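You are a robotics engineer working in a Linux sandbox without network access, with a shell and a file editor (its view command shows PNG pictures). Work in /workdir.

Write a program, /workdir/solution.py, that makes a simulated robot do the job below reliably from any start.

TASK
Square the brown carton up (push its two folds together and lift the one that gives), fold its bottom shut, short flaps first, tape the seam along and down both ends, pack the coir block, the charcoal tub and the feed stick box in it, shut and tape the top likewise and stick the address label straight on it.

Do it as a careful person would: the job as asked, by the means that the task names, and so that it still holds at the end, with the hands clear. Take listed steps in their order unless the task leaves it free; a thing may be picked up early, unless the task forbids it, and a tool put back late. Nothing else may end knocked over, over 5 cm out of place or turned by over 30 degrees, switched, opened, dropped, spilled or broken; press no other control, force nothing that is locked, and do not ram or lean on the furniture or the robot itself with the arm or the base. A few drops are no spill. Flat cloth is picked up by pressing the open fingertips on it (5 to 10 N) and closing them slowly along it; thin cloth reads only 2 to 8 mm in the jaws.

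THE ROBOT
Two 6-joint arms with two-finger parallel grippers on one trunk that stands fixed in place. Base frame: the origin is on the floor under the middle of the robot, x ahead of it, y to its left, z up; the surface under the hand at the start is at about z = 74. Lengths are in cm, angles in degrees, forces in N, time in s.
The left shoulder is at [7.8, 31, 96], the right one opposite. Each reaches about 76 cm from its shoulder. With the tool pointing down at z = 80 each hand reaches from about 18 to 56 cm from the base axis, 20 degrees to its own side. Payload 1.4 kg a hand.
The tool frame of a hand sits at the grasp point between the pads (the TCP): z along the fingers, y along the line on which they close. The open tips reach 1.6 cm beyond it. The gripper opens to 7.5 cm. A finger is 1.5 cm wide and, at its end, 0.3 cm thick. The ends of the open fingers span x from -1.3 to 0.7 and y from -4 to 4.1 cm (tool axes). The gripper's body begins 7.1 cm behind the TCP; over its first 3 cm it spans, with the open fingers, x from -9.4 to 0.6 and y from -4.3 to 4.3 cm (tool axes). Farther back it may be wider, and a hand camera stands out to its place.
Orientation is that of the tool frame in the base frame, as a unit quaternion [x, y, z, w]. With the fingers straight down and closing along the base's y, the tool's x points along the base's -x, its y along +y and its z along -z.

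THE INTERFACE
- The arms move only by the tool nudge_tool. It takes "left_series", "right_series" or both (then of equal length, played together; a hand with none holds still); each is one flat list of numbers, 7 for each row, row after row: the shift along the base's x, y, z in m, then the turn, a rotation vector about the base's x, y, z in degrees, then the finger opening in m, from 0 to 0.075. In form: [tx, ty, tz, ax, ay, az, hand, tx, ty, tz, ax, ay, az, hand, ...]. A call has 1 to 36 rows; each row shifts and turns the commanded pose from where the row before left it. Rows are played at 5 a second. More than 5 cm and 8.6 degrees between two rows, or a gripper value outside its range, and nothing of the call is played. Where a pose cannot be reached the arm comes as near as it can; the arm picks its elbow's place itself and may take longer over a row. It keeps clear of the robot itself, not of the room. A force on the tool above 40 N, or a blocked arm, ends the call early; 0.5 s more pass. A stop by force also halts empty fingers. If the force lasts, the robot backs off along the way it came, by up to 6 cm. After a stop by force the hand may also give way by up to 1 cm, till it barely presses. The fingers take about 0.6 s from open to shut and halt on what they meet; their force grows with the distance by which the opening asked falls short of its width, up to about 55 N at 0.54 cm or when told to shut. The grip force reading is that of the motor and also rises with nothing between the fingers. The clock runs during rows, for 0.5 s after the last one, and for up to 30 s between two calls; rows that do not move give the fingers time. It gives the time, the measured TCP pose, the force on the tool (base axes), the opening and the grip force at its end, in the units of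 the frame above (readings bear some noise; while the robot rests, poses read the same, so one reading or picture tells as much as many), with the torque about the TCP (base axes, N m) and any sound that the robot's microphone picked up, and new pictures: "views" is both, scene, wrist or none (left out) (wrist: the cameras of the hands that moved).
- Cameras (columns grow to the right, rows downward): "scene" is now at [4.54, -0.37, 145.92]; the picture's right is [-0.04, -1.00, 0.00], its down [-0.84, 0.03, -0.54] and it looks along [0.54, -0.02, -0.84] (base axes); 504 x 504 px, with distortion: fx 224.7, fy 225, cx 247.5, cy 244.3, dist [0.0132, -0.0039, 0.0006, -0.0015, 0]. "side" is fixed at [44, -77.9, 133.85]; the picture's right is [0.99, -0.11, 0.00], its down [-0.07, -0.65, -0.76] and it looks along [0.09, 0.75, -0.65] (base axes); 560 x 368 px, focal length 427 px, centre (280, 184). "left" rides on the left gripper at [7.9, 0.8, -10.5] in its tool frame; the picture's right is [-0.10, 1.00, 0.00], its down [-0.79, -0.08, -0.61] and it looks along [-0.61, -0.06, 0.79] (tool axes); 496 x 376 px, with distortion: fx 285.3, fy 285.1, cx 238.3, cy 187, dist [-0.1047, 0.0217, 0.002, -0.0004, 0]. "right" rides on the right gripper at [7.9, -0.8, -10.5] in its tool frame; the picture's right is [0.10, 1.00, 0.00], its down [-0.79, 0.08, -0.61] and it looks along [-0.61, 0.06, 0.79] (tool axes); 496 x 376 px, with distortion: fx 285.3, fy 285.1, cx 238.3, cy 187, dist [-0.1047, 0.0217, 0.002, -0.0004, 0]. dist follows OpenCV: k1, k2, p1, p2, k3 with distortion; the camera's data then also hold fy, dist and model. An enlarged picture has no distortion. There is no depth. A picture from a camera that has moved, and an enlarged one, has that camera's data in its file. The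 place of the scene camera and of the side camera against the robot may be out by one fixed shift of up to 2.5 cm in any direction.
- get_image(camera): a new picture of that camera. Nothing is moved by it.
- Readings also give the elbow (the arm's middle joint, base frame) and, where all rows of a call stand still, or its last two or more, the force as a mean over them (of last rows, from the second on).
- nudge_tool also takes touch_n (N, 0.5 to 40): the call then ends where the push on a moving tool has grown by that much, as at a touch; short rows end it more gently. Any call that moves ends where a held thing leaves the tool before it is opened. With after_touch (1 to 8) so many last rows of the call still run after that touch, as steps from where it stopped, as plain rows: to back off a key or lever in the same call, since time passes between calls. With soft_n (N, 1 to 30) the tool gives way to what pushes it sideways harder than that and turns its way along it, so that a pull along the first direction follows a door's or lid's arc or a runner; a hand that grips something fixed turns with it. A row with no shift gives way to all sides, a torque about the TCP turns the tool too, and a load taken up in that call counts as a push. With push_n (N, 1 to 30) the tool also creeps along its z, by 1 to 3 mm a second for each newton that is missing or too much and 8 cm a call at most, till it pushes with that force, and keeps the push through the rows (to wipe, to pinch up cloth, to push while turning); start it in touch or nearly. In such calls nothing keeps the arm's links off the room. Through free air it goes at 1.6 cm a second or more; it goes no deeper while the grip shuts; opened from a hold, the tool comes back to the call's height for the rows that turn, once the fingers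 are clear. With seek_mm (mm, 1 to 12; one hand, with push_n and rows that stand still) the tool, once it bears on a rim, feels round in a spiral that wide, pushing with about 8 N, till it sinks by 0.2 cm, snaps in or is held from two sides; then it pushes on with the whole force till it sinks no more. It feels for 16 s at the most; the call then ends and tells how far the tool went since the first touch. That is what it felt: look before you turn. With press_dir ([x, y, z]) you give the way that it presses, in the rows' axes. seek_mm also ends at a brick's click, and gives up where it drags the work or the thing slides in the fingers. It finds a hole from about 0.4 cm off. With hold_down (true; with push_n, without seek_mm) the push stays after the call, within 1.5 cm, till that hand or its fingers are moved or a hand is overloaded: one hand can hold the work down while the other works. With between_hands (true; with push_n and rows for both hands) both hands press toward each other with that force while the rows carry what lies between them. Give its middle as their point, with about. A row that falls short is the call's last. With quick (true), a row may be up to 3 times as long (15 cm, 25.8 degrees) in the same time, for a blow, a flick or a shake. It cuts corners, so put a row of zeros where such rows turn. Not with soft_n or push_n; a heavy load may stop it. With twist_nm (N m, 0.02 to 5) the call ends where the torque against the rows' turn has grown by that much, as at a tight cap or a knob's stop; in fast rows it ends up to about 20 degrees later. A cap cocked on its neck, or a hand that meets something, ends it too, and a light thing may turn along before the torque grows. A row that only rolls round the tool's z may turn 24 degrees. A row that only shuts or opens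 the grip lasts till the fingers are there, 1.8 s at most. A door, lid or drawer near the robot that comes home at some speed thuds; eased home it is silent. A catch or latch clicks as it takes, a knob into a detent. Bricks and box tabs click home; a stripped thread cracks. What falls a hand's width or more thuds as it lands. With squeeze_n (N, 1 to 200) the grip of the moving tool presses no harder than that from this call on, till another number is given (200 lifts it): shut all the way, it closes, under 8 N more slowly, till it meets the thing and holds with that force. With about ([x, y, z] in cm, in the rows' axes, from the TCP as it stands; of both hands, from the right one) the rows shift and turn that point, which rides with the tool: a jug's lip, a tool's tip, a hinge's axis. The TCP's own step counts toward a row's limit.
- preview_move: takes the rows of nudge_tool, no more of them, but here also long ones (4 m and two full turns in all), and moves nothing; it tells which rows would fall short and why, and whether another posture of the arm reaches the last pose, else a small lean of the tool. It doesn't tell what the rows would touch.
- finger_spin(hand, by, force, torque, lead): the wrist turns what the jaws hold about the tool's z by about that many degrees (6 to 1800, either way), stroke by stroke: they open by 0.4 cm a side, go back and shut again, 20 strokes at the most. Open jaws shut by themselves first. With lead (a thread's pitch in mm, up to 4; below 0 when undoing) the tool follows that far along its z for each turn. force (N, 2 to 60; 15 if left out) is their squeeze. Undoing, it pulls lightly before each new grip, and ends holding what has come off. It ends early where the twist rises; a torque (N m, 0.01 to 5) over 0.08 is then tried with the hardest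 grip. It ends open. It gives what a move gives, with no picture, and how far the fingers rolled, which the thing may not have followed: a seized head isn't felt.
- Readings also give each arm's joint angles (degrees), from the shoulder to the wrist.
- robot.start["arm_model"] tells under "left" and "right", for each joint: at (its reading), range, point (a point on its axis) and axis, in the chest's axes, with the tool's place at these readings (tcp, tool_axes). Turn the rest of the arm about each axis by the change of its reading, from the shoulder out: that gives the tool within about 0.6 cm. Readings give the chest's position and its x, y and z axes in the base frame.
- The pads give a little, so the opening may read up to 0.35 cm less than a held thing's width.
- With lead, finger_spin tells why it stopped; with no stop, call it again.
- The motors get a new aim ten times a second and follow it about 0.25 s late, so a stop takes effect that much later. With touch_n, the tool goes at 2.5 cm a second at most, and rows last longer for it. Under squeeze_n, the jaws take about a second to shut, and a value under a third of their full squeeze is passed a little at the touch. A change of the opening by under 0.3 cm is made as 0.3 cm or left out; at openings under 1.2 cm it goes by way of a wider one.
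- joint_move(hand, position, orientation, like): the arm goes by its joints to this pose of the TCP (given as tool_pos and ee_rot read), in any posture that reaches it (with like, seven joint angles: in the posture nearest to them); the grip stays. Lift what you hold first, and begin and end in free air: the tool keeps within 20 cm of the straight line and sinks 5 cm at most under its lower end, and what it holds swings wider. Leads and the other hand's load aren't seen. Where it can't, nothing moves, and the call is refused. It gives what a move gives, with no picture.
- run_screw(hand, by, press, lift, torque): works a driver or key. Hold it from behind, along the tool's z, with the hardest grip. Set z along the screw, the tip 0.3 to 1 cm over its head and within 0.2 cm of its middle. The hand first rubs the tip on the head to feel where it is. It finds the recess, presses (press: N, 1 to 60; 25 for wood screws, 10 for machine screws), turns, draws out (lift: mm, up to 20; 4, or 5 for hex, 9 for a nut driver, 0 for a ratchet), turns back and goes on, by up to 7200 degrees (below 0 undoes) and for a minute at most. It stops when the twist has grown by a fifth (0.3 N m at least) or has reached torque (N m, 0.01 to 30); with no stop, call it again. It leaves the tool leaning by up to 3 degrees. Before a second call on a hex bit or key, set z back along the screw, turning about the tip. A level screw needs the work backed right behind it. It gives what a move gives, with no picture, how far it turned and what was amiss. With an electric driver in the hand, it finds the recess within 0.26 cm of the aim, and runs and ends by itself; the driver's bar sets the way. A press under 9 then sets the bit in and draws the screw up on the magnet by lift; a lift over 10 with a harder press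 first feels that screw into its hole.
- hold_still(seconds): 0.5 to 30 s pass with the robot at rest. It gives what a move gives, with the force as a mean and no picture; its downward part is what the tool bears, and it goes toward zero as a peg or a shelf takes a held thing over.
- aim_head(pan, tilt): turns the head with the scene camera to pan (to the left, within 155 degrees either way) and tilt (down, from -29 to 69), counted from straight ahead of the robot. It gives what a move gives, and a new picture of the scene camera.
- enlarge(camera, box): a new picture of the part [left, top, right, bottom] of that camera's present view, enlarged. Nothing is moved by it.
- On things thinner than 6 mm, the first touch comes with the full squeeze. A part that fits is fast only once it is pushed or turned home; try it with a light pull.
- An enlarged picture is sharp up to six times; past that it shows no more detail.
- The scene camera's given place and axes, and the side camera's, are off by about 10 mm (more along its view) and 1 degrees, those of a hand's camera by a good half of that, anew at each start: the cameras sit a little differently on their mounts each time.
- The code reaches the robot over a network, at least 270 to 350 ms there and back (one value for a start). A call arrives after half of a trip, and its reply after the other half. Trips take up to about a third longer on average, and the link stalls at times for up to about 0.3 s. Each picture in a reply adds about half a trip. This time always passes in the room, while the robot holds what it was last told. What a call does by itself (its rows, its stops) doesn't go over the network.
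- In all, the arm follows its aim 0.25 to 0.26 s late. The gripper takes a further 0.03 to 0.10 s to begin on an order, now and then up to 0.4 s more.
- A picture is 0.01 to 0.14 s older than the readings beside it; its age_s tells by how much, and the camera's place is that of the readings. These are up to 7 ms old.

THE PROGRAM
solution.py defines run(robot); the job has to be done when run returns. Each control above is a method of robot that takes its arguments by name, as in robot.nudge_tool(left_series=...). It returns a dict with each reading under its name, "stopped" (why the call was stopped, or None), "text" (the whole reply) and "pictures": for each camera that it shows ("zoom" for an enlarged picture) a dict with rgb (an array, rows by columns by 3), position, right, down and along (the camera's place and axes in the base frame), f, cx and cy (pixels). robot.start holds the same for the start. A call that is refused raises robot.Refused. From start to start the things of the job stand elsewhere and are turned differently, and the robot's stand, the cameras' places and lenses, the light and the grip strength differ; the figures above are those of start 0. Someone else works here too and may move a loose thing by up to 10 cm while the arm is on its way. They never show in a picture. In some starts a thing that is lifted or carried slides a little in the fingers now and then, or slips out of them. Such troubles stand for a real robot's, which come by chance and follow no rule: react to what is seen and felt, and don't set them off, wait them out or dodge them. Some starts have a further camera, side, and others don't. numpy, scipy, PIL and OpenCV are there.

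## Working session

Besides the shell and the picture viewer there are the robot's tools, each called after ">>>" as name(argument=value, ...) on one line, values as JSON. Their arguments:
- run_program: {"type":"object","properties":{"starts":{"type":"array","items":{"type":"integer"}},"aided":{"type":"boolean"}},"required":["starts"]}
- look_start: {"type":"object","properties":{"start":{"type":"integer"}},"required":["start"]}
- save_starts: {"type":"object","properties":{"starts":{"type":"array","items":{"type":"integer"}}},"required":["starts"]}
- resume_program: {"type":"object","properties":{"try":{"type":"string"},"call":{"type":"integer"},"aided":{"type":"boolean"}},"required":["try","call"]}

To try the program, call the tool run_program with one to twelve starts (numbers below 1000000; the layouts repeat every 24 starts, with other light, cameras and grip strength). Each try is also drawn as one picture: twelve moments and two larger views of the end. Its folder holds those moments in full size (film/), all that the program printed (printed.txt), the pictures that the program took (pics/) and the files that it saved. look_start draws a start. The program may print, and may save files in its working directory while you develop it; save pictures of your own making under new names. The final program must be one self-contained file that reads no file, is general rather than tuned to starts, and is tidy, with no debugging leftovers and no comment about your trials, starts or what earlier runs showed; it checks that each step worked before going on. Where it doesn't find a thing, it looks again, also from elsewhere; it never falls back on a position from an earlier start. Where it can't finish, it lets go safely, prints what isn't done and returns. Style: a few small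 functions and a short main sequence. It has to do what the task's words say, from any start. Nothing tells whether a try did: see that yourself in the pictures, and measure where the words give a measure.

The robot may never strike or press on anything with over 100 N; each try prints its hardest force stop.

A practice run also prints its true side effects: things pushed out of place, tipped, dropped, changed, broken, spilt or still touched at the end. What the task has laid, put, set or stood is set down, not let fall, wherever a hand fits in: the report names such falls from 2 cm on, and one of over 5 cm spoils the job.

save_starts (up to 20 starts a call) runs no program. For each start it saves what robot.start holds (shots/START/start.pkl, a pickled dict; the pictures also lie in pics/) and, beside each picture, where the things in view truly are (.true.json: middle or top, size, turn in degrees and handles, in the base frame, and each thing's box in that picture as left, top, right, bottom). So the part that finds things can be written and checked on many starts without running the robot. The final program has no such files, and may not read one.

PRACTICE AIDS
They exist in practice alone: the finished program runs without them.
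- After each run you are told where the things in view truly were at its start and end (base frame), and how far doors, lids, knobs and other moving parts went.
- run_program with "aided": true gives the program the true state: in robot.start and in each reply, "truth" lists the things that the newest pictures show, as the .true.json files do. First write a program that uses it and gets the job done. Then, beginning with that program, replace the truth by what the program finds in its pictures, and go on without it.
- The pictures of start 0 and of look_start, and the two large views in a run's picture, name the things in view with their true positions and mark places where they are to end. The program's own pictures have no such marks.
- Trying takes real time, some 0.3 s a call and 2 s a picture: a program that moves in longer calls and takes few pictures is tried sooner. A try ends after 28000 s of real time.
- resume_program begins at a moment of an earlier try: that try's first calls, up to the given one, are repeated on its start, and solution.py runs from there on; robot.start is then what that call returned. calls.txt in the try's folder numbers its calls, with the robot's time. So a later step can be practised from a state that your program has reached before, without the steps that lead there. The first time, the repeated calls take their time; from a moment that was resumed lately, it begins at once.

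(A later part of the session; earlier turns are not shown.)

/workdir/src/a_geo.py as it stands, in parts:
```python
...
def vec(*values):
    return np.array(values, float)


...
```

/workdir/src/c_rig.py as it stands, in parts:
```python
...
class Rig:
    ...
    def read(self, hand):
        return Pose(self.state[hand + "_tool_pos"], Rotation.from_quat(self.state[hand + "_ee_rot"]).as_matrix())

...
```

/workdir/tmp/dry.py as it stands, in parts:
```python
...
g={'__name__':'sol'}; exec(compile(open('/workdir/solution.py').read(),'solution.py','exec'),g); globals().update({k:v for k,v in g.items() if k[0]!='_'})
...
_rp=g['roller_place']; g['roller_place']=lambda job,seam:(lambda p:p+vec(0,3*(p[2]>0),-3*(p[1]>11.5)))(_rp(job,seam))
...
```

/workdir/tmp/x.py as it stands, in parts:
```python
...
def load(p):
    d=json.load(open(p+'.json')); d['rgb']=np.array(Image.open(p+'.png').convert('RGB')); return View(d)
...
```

```bash
cd /workdir; cat src/l_pack.py src/m_label.py src/y_main.py src/dev1.py src/harness.py tmp/e.py
```

```text
# ---------------------------------------------------------------- packing

# The hand only just fits into the carton, and the short flaps need room to be overbent.
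# Per thing: the grasp's offset and tilt; where along the carton it goes in and ends; its place across.
PACKING = {COIR: (2.5, 15, 0, 0, 0.6), FEED: (-2.8, 20, 5.5, 6.6, -1.7), TUB: (0, 11, 2.6, 0.9, -1.6)}
FLOOR, RIM = 0.75, 17.8


def good_grip(name, along, tilt, lean=0):
    """The tool pose on one of the goods, its camera towards the thing's x and raised by the tilt."""
    return Pose((along, 0, SIZES[name][2] - 0.3), rot(X, lean) @ tool_axes(vec(sin(tilt), 0, -cos(tilt)), X))


def good_balls(name):
    radius = SIZES[name].min() / 2
    return np.array([(*(SIZES[name] / 2 - radius) * (x, y, z) + Z * SIZES[name][2] / 2, radius + 0.3)
                     for x in (-1, 0, 1) for y in (-1, 1) for z in (-1, 1)])


def like_poses(name, pose):
    return [pose @ Pose(axes=rot(Z, yaw)) for yaw in range(0, 360, 15 if name == TUB else 180)]


def opening(name):
    return SIZES[name][1] + 2


def grasp_rooms(job, hand, name, pose):
    boxes = job.space.boxes([name])
    yield job.space.room(hand, pose, boxes, opening(name), touch=(pose.pos - Z * 2, 3.2))
    yield job.space.room(hand, pose + Z * 6, boxes, opening(name))


def take_good(job, hand, name, pose, grip):
    rig, space = job.rig, job.space
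    job.park(other_hand(hand))
    space.travel(hand, pose @ grip + Z * 6, width=opening(name), rest=1)
    pose = confirm(job, hand, name) @ pose
    rig.move({hand: [pose @ grip + Z * 4.5, pose @ grip]}, speed=1.2, rest=1)
    if abs(rig.set_grip(hand, SHUT, squeeze_n=16) - SIZES[name][1]) > 0.6:
        let_go(job, hand, opening(name))
        raise Failed("the hand missed the " + name)
    job.hold(hand, name, grip, good_balls(name))
    rig.move({hand: pose @ grip + Z * 6}, speed=1.5)


def let_go(job, hand, width):
    job.rig.set_grip(hand, width, squeeze_n=200)
    job.release(hand)


def set_down(job, hand, place):
    name, grip = job.held[hand]
    job.space.travel(hand, place @ grip + Z * 6, speed=3)
    job.rig.move({hand: place @ grip + Z * (0.1 + 2 * abs(grip.axes[2, 1]))}, speed=0.8, rest=1)
    let_go(job, hand, opening(name))
    job.put(name, place)
    job.rig.move({hand: place @ grip + Z * 6}, speed=1.5)
    job.park(hand)
    locate(job, name)


def bring_near(job, name):
    """Sets one of the goods down where the right hand can take it as packing needs."""
    space, grip, boxes = job.space, good_grip(name, *PACKING[name][:2]), job.space.boxes([name, "table"])
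    leftmost = min(12, max(job.homes[good].pos[1] for good in SIZES) - 3)
    free = [level(x, y, yaw) for x in np.arange(job.edge + 7, 52, 3.5) for y in np.arange(leftmost, -16, -3.5)
            for yaw in range(0, 360, 30)]
    free = [place for place in free if boxes.gaps(carried(place, good_balls(name))).min() > 3.5
            and all(room > 1.8 for room in grasp_rooms(job, "right", name, place @ grip))]
    grasps = [(hand, pose, good_grip(name, 0, tilt, lean), abs(tilt + 10) / 60 + abs(lean) / 25)
              for hand, pose, tilt, lean in product(SIDE, like_poses(name, job.places[name]), range(-55, 11, 8), (-14, 0, 14))]
    grasps = [(*o[:3], o[3] - min(1.5, *grasp_rooms(job, o[0], name, o[1] @ o[2]))) for o in grasps
              if all(room > 0.3 for room in grasp_rooms(job, o[0], name, o[1] @ o[2]))]
    places = [end for place in free[::1 + len(free) // 30] for end in like_poses(name, place)[::2 if name == TUB else 1]]
    (hand, pose, grip, _), place = space.best(
        product(sorted(grasps, key=lambda o: o[3])[:40], places), lambda o: grasp_rooms(job, o[0][0], name, o[1] @ o[0][2]),
        "bring the %s near" % name, lambda o: o[0][3] + norm(o[1].pos - o[0][1].pos) / 60, 1.5)
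    take_good(job, hand, name, pose, grip)
    set_down(job, hand, place)


def lean_inside(across, more=0):
    """Leans the hand so that its wrist motor keeps clear of the far flap."""
    return rot(Y, -3.5 * (across + 2.7) - more)


def way_in(carton, name, side, slant):
    """The thing's poses from above the flaps down to its place; side is the end that the hand's camera faces."""
    _, _, entry, end, across = PACKING[name]
    floor, (_, width, height) = level(*carton.stance()[:3]), SIZES[name]
    stops = [(entry, 0, RIM + 2, slant), (entry, 0, RIM - height, slant / 2), (entry, 0, RIM - height - 5, 0),
             (entry, across, FLOOR + 4.5, 0), (entry, across, FLOOR + 0.9, 0), (end, across, FLOOR + 0.6, 0),
             (end, across, FLOOR, 0)]
    return [floor @ placed(vec(a, s * side, z + height + abs(lean_inside(a, more)[0, 2]) * width / 2),
                           lean_inside(a, more) @ rot(Z, 90 * side), Z * height) for s, a, z, more in stops]


def push_aside(job, side):
    """The shut fingers, still inside the carton, push the coir block against the far wall."""
    floor = level(*job.carton.stance()[:3])
    axes = rot(Z, 90 * side) @ good_grip(COIR, 0, 7).axes
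    at = lambda across, height: floor @ Pose((across, 1.2 * side, FLOOR + height), lean_inside(across) @ axes)
    job.rig.move({"right": at(0, 6.5)}, speed=1.5)
    job.rig.set_grip("right", SHUT)
    job.rig.move({"right": [at(-3.6, 6.5), at(-3.6, 3), at(1.8, 3), at(0.3, 3.5), at(0, 6.5)]}, speed=1, touch_n=15)


def pack(job, name, side):
    rig, space, grip = job.rig, job.space, good_grip(name, *PACKING[name][:2])
    choose = lambda: space.best(like_poses(name, job.places[name]), lambda pose: grasp_rooms(job, "right", name, pose @ grip),
                                "take the " + name, least=1.0)
    try:
        pose = choose()
    except Failed:
        bring_near(job, name)
        pose = choose()
    take_good(job, "right", name, pose, grip)
    width, boxes = SIZES[name][1] + 0.9, space.boxes()
    slant = space.best(range(0, 41, 6), lambda slant: (space.room("right", pose @ grip, boxes, width)
                                                       for pose in way_in(job.carton, name, side, slant)[:2]),
                       "pack the " + name, lambda slant: slant / 40, 1.2, -0.2)
    way = [pose @ grip for pose in way_in(job.carton, name, side, slant)]
    space.travel("right", way[0], speed=3, rest=1)
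    confirm_carton(job)
    rig.move({"right": way[1:]}, speed=1, rest=1, touch_n=15)
    let_go(job, "right", width)
    rig.move({"right": way[-1] + Z * 2.5}, speed=1.5)
    if name == COIR:
        push_aside(job, side)
    rig.move({"right": way[2::-1]}, speed=1.5)
    see_carton(job)


# ---------------------------------------------------------------- the address label
# The label's frame has x along it, away from the end that sticks out of the feeder.

def label_grip(pitch, side, depth=1.5):
    """The tool pose that pinches the label's near end by its faces."""
    return placed(X * (depth - LABEL_HALF[0]), tool_axes(vec(cos(pitch), 0, -sin(pitch)), Y * side), Z * TIP[2])


def way_down(job, side):
    """The hand's poses that let the label's drooping end down on the top first, then the rest."""
    seam = seam_frame(job.carton, TOP)
    axes = seam.axes @ rot(Z, -90) @ label_grip(20, side).axes
    return [placed(seam @ vec(0, along, height), axes, Z * TIP[2])
            for along, height in ((5.7, 8), (5.7, 5.3), (6.5, 4), (7.2, 2.5), (7.5, 0.9))]


def take_label(job):
    """The left hand draws the label off its feeder; gives the side that the hand's camera is on."""
    rig, space, boxes = job.rig, job.space, job.space.boxes()
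    pose = lambda o: job.places[LABEL] @ label_grip(*o)
    away = lambda o: pose(o) - job.places[LABEL].axes[:, 0] * 10 + Z * 6

    def rooms(o):
        yield space.room("left", pose(o), boxes, 3, touch=(pose(o) @ TIP, 5))
        yield min(space.room("left", at, boxes, 3) for at in (drawn_back(pose(o), 5), away(o)))
        yield min(space.room("left", at, boxes, SHUT, touch=(at @ TIP, 5)) for at in way_down(job, o[1]))
    choice = space.best(product(range(0, 46, 5), (1, -1)), rooms, "take the label", lambda o: abs(o[0] - 10) / 30)
    space.travel("left", drawn_back(pose(choice), 5), width=3, rest=2)
    confirm(job, "left", LABEL)
    rig.move({"left": [drawn_back(pose(choice), 4), pose(choice)]}, speed=1, rest=2)
    rig.set_grip("left", SHUT)
    rig.move({"left": away(choice)}, speed=0.6, rest=1)
    droop = np.array([(4.5 * k - 3, y, -0.7 * k * k, 1) for k in (0, 1, 2) for y in (-3, 3)])
    space.loads["left"] = carried(label_grip(*choice).inverse(), droop)
    return choice[1]


def stick_label(job):
    """Lays the label along the seam; the right fingertips hold it while the left ones slip out, then press it on."""
    rig, space, seam = job.rig, job.space, seam_frame(job.carton, TOP)
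    way = way_down(job, take_label(job))
    space.travel("left", way[0], speed=3, rest=2)
    job.release("left")
    rig.move({"left": way[1:]}, speed=0.6, rest=1)
    at = lambda axes, across, along: touching(seam @ vec(across, along, 0), axes, Z)
    boxes, left = space.boxes(), space.other("right")

    def rooms(axes):
        for across, along, other in ((0, 1, left), (-2.6, -1, None), (2.6, -1, None), (-2.6, 9, None), (2.6, 9, None)):
            pose = at(axes, across, along)
            yield space.room("right", pose, boxes, SHUT, other, (pose @ TIP, 6))
    axes = space.best(tool_turns(36, 12), rooms, "press the label on", lambda axes: 4 + 4 * axes[2, 2])
    space.travel("right", at(axes, 0, 1) + Z * 2, width=SHUT)
    lower = Z * (rig.touch("right", -Z, 3.5).pos - at(axes, 0, 1).pos)[2]
    pressed = lambda across, along: job.press("right", at(axes, across, along) + lower, -Z * 9)
    rig.move({"right": pressed(0, 1)}, speed=0.6, rest=1)
    rig.set_grip("left", 1.2)
    rig.move({"left": [way[-1] + seam.axes @ vec(0, 5, 1.2), way[-1] + seam.axes @ vec(0, 9, 4)]}, speed=0.6)
    job.park("left")
    dabs = [at(axes, 0, 1) + Z * 1.8]
    for along, across in product((3.8, 6.3, 8.7, 1.3, -1.1), (0, -2.9, 2.9)):
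        dabs += [at(axes, across, along) + Z * 1.8, pressed(across, along), pressed(across, along), at(axes, across, along) + Z * 1.8]
    rig.move({"right": dabs + [dabs[-1] + Z * 2]}, speed=1.2)
    job.park()


# ---------------------------------------------------------------- the job

def back_off(job):
    """After a step has failed: sets down what the hands hold, parks them and looks at the carton again."""
    rig = job.rig
    for hand in SIDE:
        name = job.held.get(hand, [None])[0]
        if name and rig.width(hand) < 1:
            job.release(hand)
        elif not name and rig.width(hand) > 0.15:
            rig.set_grip(hand, min(OPEN, rig.width(hand) + 0.6))
        if job.space.boxes().gaps(job.space.balls(hand)).min() < 1:
            rig.move({hand: drawn_back(rig.pose(hand), 4) + Z}, speed=1)
    for hand, (name, _) in list(job.held.items()):
        leave_gun(job, job.places[GUN]) if name == GUN else set_down(job, hand, job.places[name])
    job.park()
    if job.carton.angle < 12:
        see_flat(job)
    else:
        see_carton(job)


def attempt(job, step, *arguments):
    for left in (2, 1, 0):
        try:
            return step(job, *arguments)
        except Failed as trouble:
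            print("Trouble: %s." % trouble)
            back_off(job)
            if not left:
                raise


STEPS = [("find the things", get_to_know),
         ("lay the tape gun ready", lay_gun_ready),
         ("square the carton up", square_up),
         ("stand it bottom up", turn_to, 90),
         ("fold the bottom's short flaps", fold_short_flaps, BOTTOM),
         ("fold the bottom's long flaps", fold_long_flaps, BOTTOM),
         ("tape the bottom", tape_seam, BOTTOM),
         ("turn the carton upright", turn_to, 270),
         ("pack the coir block", pack, COIR, 1),
         ("pack the feed stick box", pack, FEED, -1),
         ("pack the charcoal tub", pack, TUB, 1),
         ("fold the top's short flaps", fold_short_flaps, TOP),
         ("fold the top's long flaps", fold_long_flaps, TOP),
         ("tape the top", tape_seam, TOP),
         ("put the tape gun back", put_gun_back),
         ("stick the label on", stick_label)]
import time, sys as _sys
np.set_printoptions(precision=2, suppress=True, linewidth=200)
DRY=False; VIEWS=[]; TAG=['']; LOG=[]; TRACE=[]; JOB=[None]
def log(*a): s=' '.join(str(x) for x in a); LOG.append(s); TRACE.append(s)
def tdict(r): return {t['name']:t for t in r.get('truth') or []}
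def flat_truth(T):
    b=T['brown carton back wall']; yaw=bearing(-np.array(b['axis'])); c=np.array(b['centre'])+15*heading(yaw+90); return level(c[0],c[1],yaw)
TN={COIR:COIR,FEED:FEED,TUB:TUB,GUN:'green tape gun',LABEL:LABEL}
def thing_truth(n,t):
    x=t[TN[n]]; return level(*x['centre'][:2],x['yaw']+90*(n==LABEL),KINDS[n].z)
def box(c,h): return np.array([np.array(c)+vec(a,b,0)*h for a in(-1,1) for b in(-1,1)])
def ortho(view,origin,ex,ey,x0,x1,y0,y1,k=30,grid=True):
    xs=np.arange(x0,x1,1/k); ys=np.arange(y1,y0,-1/k); P=origin+xs[None,:,None]*ex+ys[:,None,None]*ey
    px=view.pixels(P).astype(np.float32); im=cv2.remap(view.rgb,px[...,0],px[...,1],cv2.INTER_CUBIC).copy()
    if grid:
        for x in range(int(np.ceil(x0)),int(x1)+1):
            for y in range(int(np.ceil(y0)),int(y1)+1): cv2.circle(im,(int((x-x0)*k),int((y1-y)*k)),2 if x%5==0 and y%5==0 else 1,(255,0,0) if x and y else (0,255,0),-1)
    return im
Pose.__repr__=lambda p:'P(%.1f,%.1f,%.1f;%.0f)'%(*p.pos,bearing(p.axes[:,0]))
def caller(skip=('move','set_grip','touch','travel','park','_dbg','<lambda>','clamp','roll_along','_v2','zoom','look','_view')):
    f=_sys._getframe(2); via=''
    while f.f_code.co_name in skip: via=f.f_code.co_name[:4]+'.'; f=f.f_back
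    return '%s:%d %s'%(f.f_code.co_name,f.f_lineno,via)
def fit_carton(t,prior):
    c=prior.changed(); obs={}
    for n,x in t.items():
        if n.startswith('brown carton') and 'now' in x:
            w=n.split()[2:]
            if w[1]=='wall':
                c.angle=180-x['now'] if w[0]=='back' else x['now']; obs[w[0]]=x['centre']
            else:
                k=(w[0],BOTTOM if w[1]=='bottom' else TOP); c.flaps[k]=x['now']; obs[k]=x['centre']
    if 'brown carton' in t: obs['front']=t['brown carton']['centre']
    c.err=9
    if len(obs)<3: return c
    P=c.changed(pose=Pose()).panels(); a=np.array([P[k][0].pos for k in obs]); b=np.array(list(obs.values()))
    R=Rotation.align_vectors(b-b.mean(0),a-a.mean(0))[0].as_matrix(); c.pose=Pose(b.mean(0)-R@a.mean(0),R); c.err=abs(c.pose@a-b).max(); return c
def cstr(c):
    return 'C%s roll %.0f z %.1f ang %.0f '%(c.stance().round(1),np.degrees(c.pose.axes[2,1]),c.corners()[:,2].min()-TABLE,c.angle)+' '.join('%s%s=%.0f'%(k[0][0],'bt'[k[1]>0],a) for k,a in sorted(c.flaps.items(),key=lambda i:i[0][::-1]) if abs(a)>1.5)
_move=Rig.move
def _dbg(s,ways,**k):
    who=caller(); ok=_move(s,ways,**k); st=s.state; o='  #%d t%.0f %s'%(s.robot.n,st['t'],who)
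    for h in ways:
        p=s.pose(h); o+=' %s tip%s lag%s F%s w%.2f'%(h[0].upper(),(p@TIP).round(1),(p@TIP-s.aim(h)@TIP).round(1),s.force(h).round(0),s.width(h))
    o+=''.join(' ['+l[:60]+']' for l in st['text'].split('\n') if 'heard' in l)
    t=tdict(st)
    if t and hasattr(JOB[0],'carton'):
        c=fit_carton(t,JOB[0].carton)
        if c.err<9: o+='\n         '+cstr(c)
        for h,(n,g) in JOB[0].held.items():
            if TN[n] in t: o+=' | %s in hand %s'%(n[:4],((s.pose(h)@g.inverse()).inverse()@t[TN[n]]['centre']).round(1))
    TRACE.append(o)
    if not ok and not (k.get('touch_n') and 'touch' in who[-6:]+'h'):
        log('  !! #%d %s'%(s.robot.n,who),[l[:170] for l in st['text'].split('\n') if 'reach' in l or l.startswith('stopped')])
    return ok
Rig.move=_dbg
def why(S,h,pose,boxes,width,other=None):
    q,m=S.rig.arms[h].joints(pose); b=S.balls(h,pose,width,q); g=boxes.gaps(b)
    return 'q%s m%.0f box%.1f@%d stand%.1f'%(q.round(0),m,g.min(),g.argmin(),S.stand.gaps(b[:-2]).min())+('' if other is None else ' other%.1f'%ball_gap(b,other))
_best=Space.best
def _fmt(o): return ' '.join(str((x[:,2].round(1),x[:,0].round(1)) if getattr(x,'shape',0)==(3,3) else _fmt(x) if isinstance(x,tuple) else round(float(x),2) if isinstance(x,(float,np.floating)) else x) for x in (o if isinstance(o,tuple) else [o]))
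def _best2(options,rooms,what,*a,**k):
    options=list(options); t0=time.process_time()
    try:
        o=_best(options,rooms,what,*a,**k)
        log('   >',what,_fmt(o),'room %.1f'%min(rooms(o)),'%.0fs'%(time.process_time()-t0)); return o
    except Failed:
        R=sorted([(-min(r),i,r) for i in range(0,len(options),1+len(options)//400) for r in [list(rooms(options[i]))]])
        for _,i,r in R[:2]: log('   no',what,_fmt(options[i]),np.array(r))
        if not R: log('   no options',what)
        raise
Space.best=staticmethod(_best2)
_v=Rig._view
def _v2(s,camera,reply,name):
    v=_v(s,camera,reply,name); v.truth=tdict(reply); v.tag=TAG[0]+' '+caller(); v.call=s.robot.n; job=JOB[0]
    v.prior=getattr(job,'carton',None); v.places=dict(job.places); v.held=dict(job.held); v.hands={h:s.pose(h) for h in SIDE}
    v.balls=np.vstack([job.space.balls(h,s.pose(h)) for h in SIDE]); VIEWS.append(v); return v
Rig._view=_v2
def sidezoom(rig,centre,half):
    r=rig.robot
    if 'side' not in r.start['pictures']: return {}
    v=View(r.start['pictures']['side']); p=v.pixels(centre); k=half*v.focal[0]/norm(centre-v.camera.pos); kx=k*560/368
    return tdict(r.enlarge(camera='side',box=[float(max(0,p[0]-kx)),float(max(0,p[1]-k)),float(min(560,p[0]+kx)),float(min(368,p[1]+k))]))
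_put=Job.put
def _put2(job,n,pose):
    _put(job,n,pose); t=VIEWS[-1].truth if VIEWS else {}; who=caller(())
    if TN[n] in t and who.split(':')[0] in('locate','confirm','look_round'):
        T=thing_truth(n,t); log('    %s %s %s err %s %.0f'%(who,n[:6],pose,(pose.pos-T.pos)[:2].round(1),wrap(bearing(pose.axes[:,0])-bearing(T.axes[:,0]),180)*(n!=TUB)))
Job.put=_put2
_cf=confirm_flat
def confirm_flat(job,hand):
    p=_cf(job,hand); t=VIEWS[-1].truth
    if 'brown carton back wall' in t: log('    flat seen by',hand,p,'true',flat_truth(t),'head',job.carton.pose)
    return p

import pickle as _pk, traceback as _tb, types as _ty
class _Count:
    def __init__(s,robot,n,start): s._r=robot; s.n=n; s.start=start; s.Refused=robot.Refused
    def __getattr__(s,name):
        def call(**kw):
            s.n+=1; return getattr(s._r,name)(**kw)
        return call
def _reg():
    m=_ty.ModuleType('sol'); _sys.modules['sol']=m
    for k,v in list(globals().items()):
        if isinstance(v,type) and v.__module__ in(__name__,'builtins','sol') and k[0].isupper() and k!='Rotation':
            try: v.__module__='sol'; setattr(m,k,v)
            except TypeError: pass
def run(robot):
    _reg(); t0=time.time()
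    if _RESUME:
        n,start,job=_pk.load(open(_RESUME,'rb')); r=_Count(robot,n,start); job.rig.robot=r; job.rig.state=robot.start if 'left_tool_pos' in robot.start else job.rig.state
    else:
        r=_Count(robot,0,robot.start); job=Job(r)
    JOB[0]=job; end='ok'; k=-1
    globals()['print']=log
    try:
        for k in range(_FIRST,_LAST+1):
            what,step,*args=STEPS[k]; TAG[0]=str(k)
            if _ONCE: globals()[step.__name__](job,*args)
            else: attempt(job,globals()[step.__name__],*args)
            job.rig.robot=None; _pk.dump((r.n,r.start,job),open('ck_%d.pkl'%k,'wb')); job.rig.robot=r
            log('-- %d %s done, call %d, t %.0f, real %.0f'%(k,what,r.n,job.rig.state['t'],time.time()-t0))
        if 'extra' in globals(): extra(job)
    except Exception as e:
        end='FAILED %r'%e; log(_tb.format_exc()[-700:])
    del globals()['print']
    if not DRY: _pk.dump(VIEWS,open('views.pkl','wb'))
    open('log.txt','w').write('\n'.join(LOG)+'\n'); open('trace.txt','w').write('\n'.join(TRACE)+'\n')
    print('step',k,end,'troubles',sum(l.startswith('Trouble') for l in LOG),'real %.0f'%(time.time()-t0))
def true_carton(job):
    v=job.rig.zoom(around_point(job.carton.middle(),21)); t=dict(v.truth)
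    if len([n for n in t if n.startswith('brown carton')])<7: t.update(sidezoom(job.rig,job.carton.middle(),20))
    v.true=fit_carton(t,job.carton); return v.true
def see_carton(job,park=True):
    if park: job.park()
    c=true_carton(job); log('    saw',cstr(c),'' if c.err<.3 else 'err %.1f'%c.err); job.expect(c)
def confirm_carton(job):
    c=true_carton(job)
    if norm(c.middle()-job.carton.middle())>1.5: raise Failed('the carton has been moved')
```

```bash
cd /workdir; cat tmp/dry.py; cat m; cat tmp/ld.py tmp/lay.py; cat tmp/last.sh; cat tmp/mont.py
```

```text
"""dry.py START [+v]: dry run of solution.py on a kinematic mock (no contacts; perception = expectation)"""
import sys,os,pickle,copy,glob,json,numpy as np
S=int(sys.argv[1]); os.makedirs('/tmp/dry/%d'%S,exist_ok=True); os.chdir('/tmp/dry/%d'%S)
g={'__name__':'sol'}; exec(compile(open('/workdir/solution.py').read(),'solution.py','exec'),g); globals().update({k:v for k,v in g.items() if k[0]!='_'})
g['DRY']=True; g['_ONCE']=True
for x in sys.argv[2:]:
    if x[0]!='+':
        a,b=map(int,x.split('-')); g['_FIRST'],g['_LAST']=a,b
        if a: g['_RESUME']='ck_%d.pkl'%(a-1)
_rp=g['roller_place']; g['roller_place']=lambda job,seam:(lambda p:p+vec(0,3*(p[2]>0),-3*(p[1]>11.5)))(_rp(job,seam))
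LAY=pickle.load(open('/workdir/tmp/layouts.pkl','rb'))[S]
def get_to_know(job):
    job.rig.move(PARK,speed=4); job.edge=LAY['edge']; job.expect(Carton(level(*LAY['flat'])))
    job.space.things['poster']=[(level(*LAY['poster'])@Pose(axes=rot(Y,15))@Pose((10,0,12)),vec(10,30,18))]
    for n in KINDS: job.put(n,level(*LAY[n],KINDS[n].z))
    if '+cal' in sys.argv:
      for h in SIDE:
        P=looking_poses(job.space,h,job.carton.pose@FLAT_MIDDLE,7); log('poses',len(P))
        for p in P: job.space.travel(h,p)
        job.park(h)
    job.homes=dict(job.places)
def see_carton(job,park=True):
    if park: job.park()
def touch(rig,hand,d,dist): rig.move({hand:rig.aim(hand)+d*(dist-1.5)}); return rig.pose(hand)
_sg=Rig.set_grip
def set_grip(rig,hand,w,**k):
    f=sys._getframe(1); r=_sg(rig,hand,w,**k)
    if w==0 and f.f_code.co_name in('take_gun','take_good'): r=rig.robot.fix[hand]=rig.state[hand+'_gripper_width']=2.2 if f.f_code.co_name=='take_gun' else SIZES[f.f_locals['name']][1]
    elif w>0: rig.robot.fix[hand]=0
    return r
Rig.touch=touch; Rig.set_grip=set_grip
g.update(get_to_know=get_to_know,see_carton=see_carton,confirm_carton=lambda job:0,see_flat=lambda job:0,confirm_flat=lambda job,h:job.carton.pose,
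  locate=lambda *a,**k:0,confirm=lambda *a:Pose())
if 'dry_hooks' in g: g['dry_hooks'](g)
class Refused(Exception): pass
class Mock:
    Refused=Refused
    def __init__(s):
        g['_reg']()
        if g['_RESUME']: n,s.s0,job=pickle.load(open(g['_RESUME'],'rb')); st=job.rig.state
        else: st=s.s0=pickle.load(open('/workdir/shots/%s/start.pkl'%S,'rb'))
        st=dict(st,truth=[]); s.start=dict(st); s.st=dict(st); s.fix={h:0 for h in SIDE}
        s.p={h:(job.rig.sent[h] if g['_RESUME'] else Pose(st[h+'_tool_pos'],Rotation.from_quat(st[h+'_ee_rot']).as_matrix())) for h in SIDE}
    def out(s,**k):
        for h,p in s.p.items(): s.st[h+'_tool_pos']=list(p.pos); s.st[h+'_ee_rot']=list(Rotation.from_matrix(p.axes).as_quat())
        s.st.update(stopped=None,text=''); return dict(s.st,**k)
    def nudge_tool(s,**k):
        text=''
        for h in SIDE:
            if h+'_series' in k:
                R=np.reshape(k[h+'_series'],(-1,7)); assert 1<=len(R)<=36
                for r in R:
                    assert norm(r[:3])<=.05 and norm(r[3:6])<=8.6,('row too long',r)
                    s.p[h]=Pose(s.p[h].pos+r[:3]*100,from_rotvec(r[3:6])@s.p[h].axes); q,m=joints_for(h,s.p[h])
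                    if m<-2.5 and not text: text='!'; log('   DRY: limit',caller(('move','_dbg','call','travel','nudge_tool','clamp','roll_along')),h,q.round(0),round(m))
                s.st[h+'_gripper_width']=R[-1,6]*100 or s.fix[h]; s.st['t']+=len(R)*.2/(1+('left_series' in k and 'right_series' in k))
        return s.out()
    def __getattr__(s,n): return lambda **k: s.out()
mock=Mock(); g['_Count'].fix=mock.fix
print('%2d'%S,end=' '); g['run'](mock)
print('\n'.join(l for l in LOG if '+v' in sys.argv or 'DRY' in l or l.startswith(('   no','Trace'))))
#!/usr/bin/env python3
"""m FIRST-LAST [RUN] [+once] : builds solution.py = src/[a-y]_*.py + dev1 + tmp/e.py + harness; with RUN resumes from its ck_(FIRST-1)"""
import sys,glob,os,pickle,pickletools
os.chdir('/workdir'); fl=[x for x in sys.argv[1:] if x[0]=='+']; a=[x for x in sys.argv[1:] if x[0]!='+']
src=''.join(open(f).read() for f in sorted(glob.glob('src/[a-y]_*.py'))+['src/dev1.py','tmp/e.py'])
res=None; first,last=map(int,a[0].split('-'))
if len(a)>1:
    runs=[r for r in sorted(glob.glob('/workdir/runs/'+(a[1] if '_' in a[1] else a[1]+'*'))) if os.path.exists(r+'/ck_%d.pkl'%(first-1))]
    res=runs[-1]+'/ck_%d.pkl'%(first-1)
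    n=next(arg for op,arg,_ in pickletools.genops(open(res,'rb')) if op.name.startswith('BININT'))
    print('resume',os.path.basename(runs[-1]),'call',n)
open('solution.py','w').write(src+'\n_FIRST,_LAST=%d,%d\n_RESUME=%r\n_ONCE=%r\n'%(first,last,res,'+once' in fl)+open('src/harness.py').read())
compile(open('solution.py').read(),'solution.py','exec')
import glob,sys,types,pickle
__name__='sol'
exec(''.join(open(f).read() for f in sorted(glob.glob('/workdir/src/[a-y]_*.py'))+['/workdir/src/dev1.py']))
m=types.ModuleType('sol'); m.__dict__.update(globals()); sys.modules['sol']=m
def ck(run,name): return pickle.load(open(glob.glob('/workdir/runs/%s*/ck_%s.pkl'%(run,name))[0],'rb'))[2]
exec(open('/workdir/tmp/ld.py').read())
import json
def truth(s):
    t={}
    for f in glob.glob(f'/workdir/shots/{s}/pics/*.true.json'):
        d=json.load(open(f)); d=d if isinstance(d,list) else d.get('things',d)
        for x in d: t[x['name']]=x
    return t
def start(s): return pickle.load(open(f'/workdir/shots/{s}/start.pkl','rb'))
def views(run): return pickle.load(open(glob.glob('/workdir/runs/%s/views.pkl'%run)[0],'rb'))
def dset(s): return views('07[01]_start%d'%s)
def tagged(V,tag): return [v for v in V if v.tag==tag]
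def mont(ims,cols,scale=1,out='/workdir/tmp/a.png'):
    ims=[cv2.resize(i if i.ndim==3 else cv2.cvtColor(i,cv2.COLOR_GRAY2RGB),None,fx=scale,fy=scale,interpolation=cv2.INTER_AREA) for i in ims]
    h=max(i.shape[0] for i in ims); w=max(i.shape[1] for i in ims); o=np.zeros((h*-(-len(ims)//cols),w*cols,3),np.uint8)
    for k,i in enumerate(ims): o[k//cols*h:k//cols*h+i.shape[0],k%cols*w:k%cols*w+i.shape[1]]=i
    cv2.imwrite(out,o[...,::-1])
#!/bin/bash
# usage: last.sh cols scale [n last pics]
R=$(ls -d /workdir/runs/* | tail -1); cd $R/pics
python3 /workdir/tmp/mont.py /workdir/tmp/a.png $1 $2 $(ls *.png | grep -v ^000 | grep -E "${4:-zoom}" | tail -${3:-12})
echo $R; tail -1 $R/calls.txt
import sys
from PIL import Image, ImageDraw
out=sys.argv[1]; cols=int(sys.argv[2]); sc=float(sys.argv[3]); fs=sys.argv[4:]
ims=[Image.open(f).convert('RGB') for f in fs]
ims=[i.resize((int(i.width*sc),int(i.height*sc)),Image.LANCZOS) for i in ims]
w=max(i.width for i in ims);h=max(i.height for i in ims)
W=Image.new('RGB',(w*cols,h*((len(ims)+cols-1)//cols)))
for k,i in enumerate(ims):
    ImageDraw.Draw(i).text((3,3),fs[k].split('/')[-1],fill=(255,0,0))
    W.paste(i,((k%cols)*w,(k//cols)*h))
W.save(out)
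```

View /workdir/start0/pics/000_scene.png

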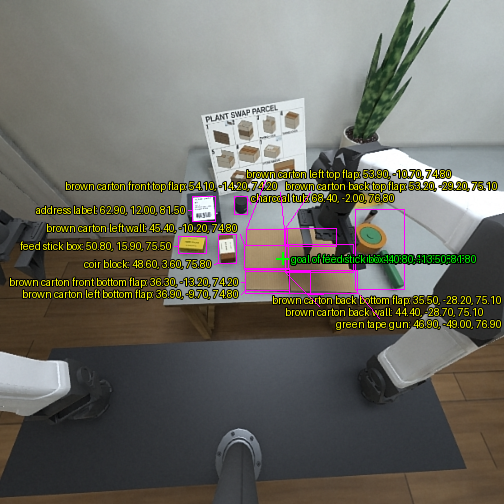

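```bash
cd /workdir; python - <<'E'
s=open('tmp/dry.py').read()
old=[l for l in s.split('\n') if l.startswith('_rp=')][0]
new='''def _rp(job,seam):
    L=sys._getframe(1).f_locals
    return vec(0,3*(L.get('height',-9)>0),-3*(L.get('along',0)>11.5))
g['roller_place']=_rp'''
s=s.replace(old,new); open('tmp/dry.py','w').write(s)
E
./m 0-15; time python tmp/dry.py 0 +v +cal
```

```text
 0 step 15 ok troubles 0 real 13
poses 7
poses 7
-- 0 find the things done, call 20, t 73, real 0
   > move the tape gun 0 1 room 1.8 0s
-- 1 lay the tape gun ready done, call 29, t 88, real 1
   > open the carton P(45.3,-13.7,74.0;-3) room 1.6 0s
   > square the carton 36 0.15 room 1.6 0s
   > square the carton 0 room 2.6 0s
   > square the carton 0.3 room 1.6 0s
   > square the carton 0 room 2.1 0s
-- 2 square the carton up done, call 52, t 160, real 1
   > make room for the carton 42.5 -25 30 room 11.2 0s
   > stand the carton up left -4 -60 -1 room 1.2 0s
-- 3 stand it bottom up done, call 61, t 185, real 2
   > fold a flap right 45 2 -10 -1 room 1.8 0s
   > fold a flap right 50 4 10 1 room 1.3 0s
   > push a flap in (array([ 0.6, -0.5, -0.7]), array([-0.7,  0.1, -0.7])) room 1.7 0s
   > push a flap in (array([ 0.2,  0.6, -0.8]), array([-0.8,  0.5,  0.2])) room 0.4 1s
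   > overbend a short flap left -24 25 1 0 room 1.4 0s
   > overbend a short flap right 24 25 -1 0 room 1.4 0s
-- 4 fold the bottom's short flaps done, call 95, t 272, real 4
   > fold a flap left 78 9.5 90 1 room 1.4 0s
   > fold a flap left 78 9.5 -90 -1 room 0.7 0s
-- 5 fold the bottom's long flaps done, call 113, t 320, real 5
   > hold the flaps 40 1 room 1.1 0s
   > hold the carton (array([-0.2, -0.8, -0.5]), array([-0.5, -0.4,  0.8])) 7 room 1.2 0s
-- 6 tape the bottom done, call 150, t 418, real 6
   > clamp the carton (array([ 0. , -0.9, -0.5]), array([1., 0., 0.])) room 3.2 0s
   > clamp the carton (array([ 0.8,  0.3, -0.6]), array([0.3, 0.6, 0.8])) room 2.6 0s
   > clamp the carton (array([ 0. , -0.9, -0.5]), array([1., 0., 0.])) room 2.2 0s
   > clamp the carton (array([ 0.8,  0.5, -0.2]), array([-0.4,  0.9,  0.3])) room 1.5 0s
-- 7 turn the carton upright done, call 170, t 487, real 7
   no take the coir block P(48.6,3.6,74.0;7) [-5.6 -5.6]
   no take the coir block P(48.6,3.6,74.0;-173) [-6.55 -7.07]
   > bring the coir block near left P(48.6,3.6,74.0;-173) P(0.0,0.0,3.3;0) -1.42 P(43.5,1.5,74.0;120) room 2.6 0s
   > take the coir block P(43.5,1.5,74.0;120) room 2.7 0s
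   > pack the coir block 0 room 2.3 0s
-- 8 pack the coir block done, call 193, t 535, real 7
   no take the feed stick box P(50.8,15.9,74.0;83) [-3.69 -3.69]
   no take the feed stick box P(50.8,15.9,74.0;-97) [-18.94 -19.25]
   > bring the feed stick box near left P(50.8,15.9,74.0;-97) P(0.0,0.0,2.7;0) -1.45 P(40.0,8.5,74.0;120) room 2.2 0s
   > take the feed stick box P(40.0,8.5,74.0;120) room 2.3 0s
   > pack the feed stick box 0 room 0.9 0s
-- 9 pack the feed stick box done, call 215, t 599, real 8
   no take the charcoal tub P(68.4,-2.0,74.0;54) [-6.41 -7.14]
   no take the charcoal tub P(68.4,-2.0,74.0;-6) [-6.43 -7.17]
   > bring the charcoal tub near right P(68.4,-2.0,74.0;-156) P(0.0,0.0,5.3;0) -0.4 P(47.0,-2.0,74.0;150) room 3.4 0s
   > take the charcoal tub P(47.0,-2.0,74.0;-45) room 2.2 0s
   > pack the charcoal tub 0 room 2.2 0s
-- 10 pack the charcoal tub done, call 238, t 664, real 9
   > push a flap in (array([ 0.2, -0.6, -0.8]), array([ 0.1,  0.8, -0.6])) room 1.6 0s
   > push a flap in (array([ 0.2,  0.4, -0.9]), array([-1. ,  0. , -0.2])) room 0.3 1s
   > overbend a short flap left 24 25 -1 0 room 1.4 0s
   > overbend a short flap right 24 25 -1 0 room 1.4 0s
-- 11 fold the top's short flaps done, call 258, t 726, real 11
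   > fold a flap right 70 9.5 -40 1 room 1.5 0s
   > fold a flap left 78 9.5 90 1 room 0.9 0s
   > push a flap in (array([ 0.4, -0.5, -0.8]), array([-0.6, -0.8,  0.1])) room 1.9 0s
   > push a flap in (array([ 0. ,  0.6, -0.8]), array([-1. , -0.3, -0.2])) room 1.5 0s
-- 12 fold the top's long flaps done, call 282, t 798, real 12
   > hold the flaps 35 1 room 2.1 0s
   > hold the carton (array([-0.2, -0.8, -0.5]), array([-0.5, -0.4,  0.8])) 7 room 1.2 0s
-- 13 tape the top done, call 319, t 896, real 13
   > move the tape gun 0 1 room 1.8 0s
-- 14 put the tape gun back done, call 328, t 911, real 13
   > take the label 10 1 room 2.3 0s
   > press the label on (array([ 0.,  0., -1.]), array([-0.8, -0.6,  0. ])) room 3.0 0s
-- 15 stick the label on done, call 347, t 987, real 13
real	0m13.632s
user	0m13.668s
sys	0m0.092s
```

```bash
cd /workdir; cat > tmp/all.sh <<'E'
#!/bin/bash
# dry run on all layouts
cd /workdir; seq 0 23 | xargs -P2 -I{} sh -c "OMP_NUM_THREADS=1 OPENBLAS_NUM_THREADS=1 python tmp/dry.py {} $* > /tmp/dry/o_{}.txt 2>&1"
for s in $(seq 0 23); do grep -v '^$' /tmp/dry/o_$s.txt | grep -v 'no take the \(coir\|feed\|char\)' | grep -v '^ *\(File\|\^\|~\|Trace\)' | cut -c1-200 | head -${N:-5}; done
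E
chmod +x tmp/all.sh; time tmp/all.sh +cal
```

```text
 0 step 15 ok troubles 0 real 13
 1 step 15 ok troubles 0 real 13
   DRY: limit bend_square:1275 _dbg. right [-22.  45.  61.  92. -37. -27.] -4
 2 step 15 ok troubles 0 real 14
 3 step 15 ok troubles 0 real 13
 4 step 4 FAILED Failed('found no way to push a flap in') troubles 0 real 3
   no push a flap in (array([ 0.4,  0.8, -0.5]), array([-0.9,  0.2, -0.4])) [-0.03 -0.02  0.49  1.33  2.9 ]
   no push a flap in (array([ 0.2,  0.6, -0.8]), array([-0.4,  0.8,  0.5])) [-0.45 -0.06  0.32  1.55  1.21]
 5 step 15 ok troubles 0 real 14
   DRY: limit bend_square:1266 trav. right [-22.  76.  14.  94. -40. -45.] -6
   DRY: limit bend_square:1268 _dbg. right [-22.  75.  23.  97. -40. -45.] -9
   DRY: limit bend_square:1275 _dbg. right [-15.  55.  41.  93. -41. -36.] -5
 6 step 15 ok troubles 0 real 13
 7 step 2 FAILED Failed('found no way to slide the carton') troubles 0 real 2
   no slide the carton (array([-0.2,  0.4, -0.9]), array([ 0.3, -0.9, -0.4])) [-0.34 -0.68 -0.93 -1.08]
   no slide the carton (array([-0.2,  0.4, -0.9]), array([0.8, 0.6, 0. ])) [-1.11 -0.71 -0.38 -0.14]
    if _ONCE: globals()[step.__name__](job,*args)
    slide_flat(job, place)
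 8 step 2 FAILED Failed('found no way to slide the carton') troubles 0 real 2
   no slide the carton (array([-0.2, -0.6, -0.8]), array([ 0.2,  0.8, -0.6])) [-0.14 -0.04 -0.03 -0.11]
   no slide the carton (array([ 0. ,  0.4, -0.9]), array([ 0.3, -0.9, -0.4])) [-0.03 -0.18 -0.23 -0.19]
    if _ONCE: globals()[step.__name__](job,*args)
    slide_flat(job, place)
 9 step 15 ok troubles 0 real 14
   DRY: limit bend_square:1266 trav. right [-30.  67.  38.  91. -40. -47.] -3
10 step 4 FAILED Failed('found no way to push a flap in') troubles 0 real 4
   no push a flap in (array([ 0.4,  0.8, -0.5]), array([-0.9,  0.2, -0.4])) [-0.03 -0.02  0.49  1.33  2.9 ]
   no push a flap in (array([ 0.2,  0.6, -0.8]), array([-0.4,  0.8,  0.5])) [-0.45 -0.06  0.32  1.55  1.21]
11 step 4 FAILED Failed('found no way to push a flap in') troubles 0 real 5
   no push a flap in (array([ 0.4,  0.8, -0.5]), array([-0.9,  0.2, -0.4])) [-0.03 -0.02  0.49  1.33  2.9 ]
   no push a flap in (array([ 0.2,  0.6, -0.8]), array([-0.4,  0.8,  0.5])) [-0.45 -0.06  0.32  1.55  1.21]
12 step 15 ok troubles 0 real 13
13 step 15 ok troubles 0 real 14
14 step 15 ok troubles 0 real 14
15 step 15 ok troubles 0 real 14
16 step 4 FAILED Failed('found no way to push a flap in') troubles 0 real 4
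   no push a flap in (array([ 0.4,  0.8, -0.5]), array([-0.9,  0.2, -0.4])) [-0.03 -0.02  0.49  1.33  2.85]
   no push a flap in (array([ 0.2,  0.6, -0.8]), array([-0.4,  0.8,  0.5])) [-0.45 -0.06  0.32  1.72  0.16]
17 step 15 ok troubles 0 real 14
18 step 2 FAILED Failed('found no way to slide the carton') troubles 0 real 2
   no slide the carton (array([-0.2, -0.4, -0.9]), array([ 0.3,  0.9, -0.4])) [-0.2  -0.12 -0.07 -0.07]
   no slide the carton (array([ 0. , -0.4, -0.9]), array([ 0.3,  0.9, -0.4])) [-0.34 -0.26 -0.21 -0.22]
    if _ONCE: globals()[step.__name__](job,*args)
    slide_flat(job, place)
19 step 4 FAILED Failed('found no way to push a flap in') troubles 0 real 4
   no push a flap in (array([ 0.4,  0.8, -0.5]), array([-0.9,  0.2, -0.4])) [-0.03 -0.02  0.49  1.33  2.9 ]
   no push a flap in (array([ 0.2,  0.6, -0.8]), array([-0.4,  0.8,  0.5])) [-0.45 -0.06  0.32  1.55  1.21]
20 step 8 FAILED Failed('found no way to bring the coir block near') troubles 0 real 8
   DRY: limit push_flaps:1466 trav. right [-16.  49.  38.  93. -48. -88.] -5
   no options bring the coir block near
21 step 4 FAILED Failed('found no way to push a flap in') troubles 0 real 5
   DRY: limit bend_square:1266 trav. right [-40.  77.  14.  93. -48. -55.] -5
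   DRY: limit bend_square:1268 _dbg. right [-39.  76.  21.  92. -48. -55.] -4
   no push a flap in (array([ 0.4,  0.8, -0.5]), array([-0.9,  0.2, -0.4])) [-0.03 -0.02  0.49  1.33  1.89]
   no push a flap in (array([ 0.6,  0.5, -0.7]), array([-0.8,  0.2, -0.6])) [-0.76 -0.51 -0.35  0.73  2.03]
22 step 4 FAILED Failed('found no way to push a flap in') troubles 0 real 4
   no push a flap in (array([ 0.4,  0.8, -0.5]), array([-0.9,  0.2, -0.4])) [-0.03 -0.02  0.49  1.33  2.9 ]
   no push a flap in (array([ 0.2,  0.6, -0.8]), array([-0.4,  0.8,  0.5])) [-0.45 -0.06  0.32  1.55  1.21]
23 step 4 FAILED Failed('found no way to push a flap in') troubles 0 real 5
   no push a flap in (array([ 0.4,  0.8, -0.5]), array([-0.9,  0.2, -0.4])) [-0.03 -0.02  0.49  1.33  1.89]
   no push a flap in (array([ 0.6,  0.5, -0.7]), array([-0.8,  0.2, -0.6])) [-0.76 -0.51 -0.35  0.73  2.03]
real	1m51.812s
user	3m35.902s
sys	0m1.850s
```

```bash
cd /workdir; grep -h "make room" /tmp/dry/*/log.txt | sort | uniq -c; for s in 0 1 2 3 5 6 9 12 13 14 15 17 20; do echo -n "$s: "; grep -h -A8 "make room" /tmp/dry/$s/log.txt | grep -E "make room|push a" | sed 's/(array.*room/room/' | tr '\n' ' '; echo; done; python - <<'E'
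import pickle
L=pickle.load(open('/workdir/tmp/layouts.pkl','rb'))
import numpy as np
for s in range(24): print(s,L[s]['edge'],*[k[:4]+str(np.round(v).astype(int).tolist()).replace(' ','') for k,v in L[s].items() if k!='edge'])
E
```

```text
      1    > make room for the carton 42.5 -21 30 room 0.3 0s
      1    > make room for the carton 42.5 -21 30 room 1.9 0s
      1    > make room for the carton 42.5 -21 30 room 10.9 0s
      1    > make room for the carton 42.5 -21 30 room 12.0 0s
      1    > make room for the carton 42.5 -21 30 room 14.6 0s
      1    > make room for the carton 42.5 -21 30 room 15.2 0s
      1    > make room for the carton 42.5 -21 30 room 6.3 0s
      1    > make room for the carton 42.5 -21 30 room 7.4 0s
      1    > make room for the carton 42.5 -23 30 room 7.6 0s
      1    > make room for the carton 42.5 -23 30 room 9.7 0s
      1    > make room for the carton 42.5 -25 30 room 11.2 0s
      1    > make room for the carton 42.5 -27 30 room 10.3 0s
      1    > make room for the carton 42.5 -27 30 room 5.8 0s
      1    > make room for the carton 42.5 -27 30 room 7.8 0s
      1    > make room for the carton 42.5 -27 30 room 8.3 0s
      1    > make room for the carton 42.5 -27 30 room 9.3 0s
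      1    > make room for the carton 44.0 -21 30 room 4.5 0s
      1    > make room for the carton 47.5 -23 30 room 10.2 0s
      1    > make room for the carton 47.5 -25 30 room 10.7 0s
      1    > make room for the carton 47.5 -27 30 room 2.6 0s
      1    > make room for the carton 47.5 -27 30 room 3.7 0s
0:    > make room for the carton 42.5 -25 30 room 11.2 0s    > push a flap in room 1.7 0s    > push a flap in room 0.4 1s 
1:    > make room for the carton 42.5 -23 30 room 7.6 0s    > push a flap in room 1.7 0s    > push a flap in room 0.4 1s 
2:    > make room for the carton 42.5 -21 30 room 10.9 0s    > push a flap in room 1.4 0s    > push a flap in room 0.4 1s 
3:    > make room for the carton 42.5 -21 30 room 15.2 0s    > push a flap in room 1.4 0s    > push a flap in room 0.4 1s 
5:    > make room for the carton 42.5 -21 30 room 12.0 0s    > push a flap in room 1.4 0s    > push a flap in room 0.4 1s 
6:    > make room for the carton 42.5 -21 30 room 6.3 0s    > push a flap in room 1.4 0s    > push a flap in room 0.4 1s 
9:    > make room for the carton 42.5 -21 30 room 1.9 0s    > push a flap in room 1.4 0s    > push a flap in room 0.4 1s 
12:    > make room for the carton 42.5 -21 30 room 14.6 0s    > push a flap in room 1.4 0s    > push a flap in room 0.4 1s 
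13:    > make room for the carton 44.0 -21 30 room 4.5 0s    > push a flap in room 1.4 0s    > push a flap in room 0.4 1s 
14:    > make room for the carton 42.5 -23 30 room 9.7 0s    > push a flap in room 1.7 0s    > push a flap in room 0.4 1s 
15:    > make room for the carton 42.5 -21 30 room 7.4 0s    > push a flap in room 1.4 0s    > push a flap in room 0.4 1s 
17:    > make room for the carton 42.5 -21 30 room 0.3 0s    > push a flap in room 1.4 0s    > push a flap in room 0.4 1s 
20:    > make room for the carton 47.5 -23 30 room 10.2 0s    > push a flap in room 1.7 0s    > push a flap in room 0.2 1s 
0 29.5 flat[45,-14,-3] post[84,-15,18] coir[49,4,7] feed[51,16,-97] char[68,-2,-6] tape[47,-49,5] addr[63,12,7]
1 24.5 flat[43,-14,0] post[70,-25,0] coir[34,3,-2] feed[46,13,180] char[35,15,-20] tape[45,-50,4] addr[54,7,0]
2 24.5 flat[37,-9,-2] post[77,-5,-10] coir[41,14,-56] feed[42,24,168] char[29,19,56] tape[46,-43,12] addr[58,15,7]
3 29.5 flat[46,-5,3] post[79,-15,8] coir[39,15,-4] feed[48,13,86] char[47,24,163] tape[52,-37,1] addr[58,18,-9]
4 24.5 flat[45,-18,-2] post[75,-15,-12] coir[42,0,-4] feed[38,10,100] char[29,9,-108] tape[45,-53,-15] addr[56,4,-26]
5 19.5 flat[38,-7,23] post[72,-5,8] coir[29,11,1] feed[34,22,-14] char[40,10,107] tape[40,-42,-9] addr[53,14,-1]
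6 19.5 flat[43,-14,2] post[69,-15,0] coir[30,1,12] feed[35,10,18] char[24,14,129] tape[39,-51,5] addr[52,8,-14]
7 29.5 flat[44,-26,37] post[82,-25,-6] coir[39,-5,2] feed[51,-2,88] char[41,2,78] tape[50,-61,-1] addr[62,-5,6]
8 29.5 flat[41,-22,21] post[71,-25,2] coir[37,2,-6] feed[49,8,154] char[50,-4,-12] tape[49,-59,10] addr[64,3,6]
9 19.5 flat[33,-18,23] post[65,-5,-4] coir[28,3,-126] feed[39,16,-171] char[38,6,-103] tape[41,-52,-11] addr[50,9,-3]
10 24.5 flat[38,-13,-7] post[74,-15,10] coir[34,3,-2] feed[46,6,-90] char[33,13,-83] tape[46,-47,6] addr[56,6,-26]
11 24.5 flat[37,-19,9] post[73,-25,10] coir[40,-1,-3] feed[41,9,-36] char[29,4,-21] tape[45,-60,5] addr[56,3,-20]
12 29.5 flat[50,-9,-30] post[79,-15,-8] coir[37,12,-161] feed[50,18,111] char[36,21,-146] tape[50,-45,13] addr[61,14,-21]
13 19.5 flat[29,-17,10] post[68,-15,-6] coir[28,9,-64] feed[40,11,119] char[44,0,34] tape[40,-53,-2] addr[54,8,-6]
14 24.5 flat[39,-16,20] post[74,-15,-12] coir[32,3,160] feed[45,12,-94] char[32,16,10] tape[45,-52,8] addr[58,10,2]
15 24.5 flat[43,-10,0] post[70,-15,0] coir[34,8,-2] feed[45,12,-94] char[31,18,121] tape[45,-45,4] addr[54,12,0]
16 34.5 flat[49,-16,10] post[80,-25,2] coir[46,3,176] feed[56,12,99] char[44,12,49] tape[55,-49,19] addr[67,5,-7]
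17 19.5 flat[34,-8,-26] post[63,-15,0] coir[24,11,-155] feed[34,12,88] char[23,22,-88] tape[32,-44,1] addr[45,15,22]
18 24.5 flat[43,-16,26] post[77,-15,-14] coir[35,2,-24] feed[46,10,-108] char[34,13,-113] tape[43,-52,5] addr[57,9,14]
19 24.5 flat[42,-14,9] post[74,-5,-6] coir[32,4,1] feed[47,10,81] char[33,14,145] tape[46,-52,1] addr[57,4,-9]
20 34.5 flat[45,-15,16] post[82,-25,-10] coir[43,4,-6] feed[54,10,-98] char[43,13,-132] tape[56,-48,2] addr[63,9,1]
21 34.5 flat[53,-24,0] post[81,-25,-2] coir[44,-7,-2] feed[56,-6,76] char[38,4,-84] tape[55,-60,4] addr[64,-3,0]
22 29.5 flat[40,-21,6] post[76,-25,-10] coir[35,0,81] feed[46,-2,116] char[37,10,-89] tape[50,-55,15] addr[60,0,-12]
23 34.5 flat[53,-24,5] post[85,-25,-6] coir[48,-7,0] feed[54,2,-166] char[40,1,-80] tape[57,-60,-4] addr[67,-2,4]
```

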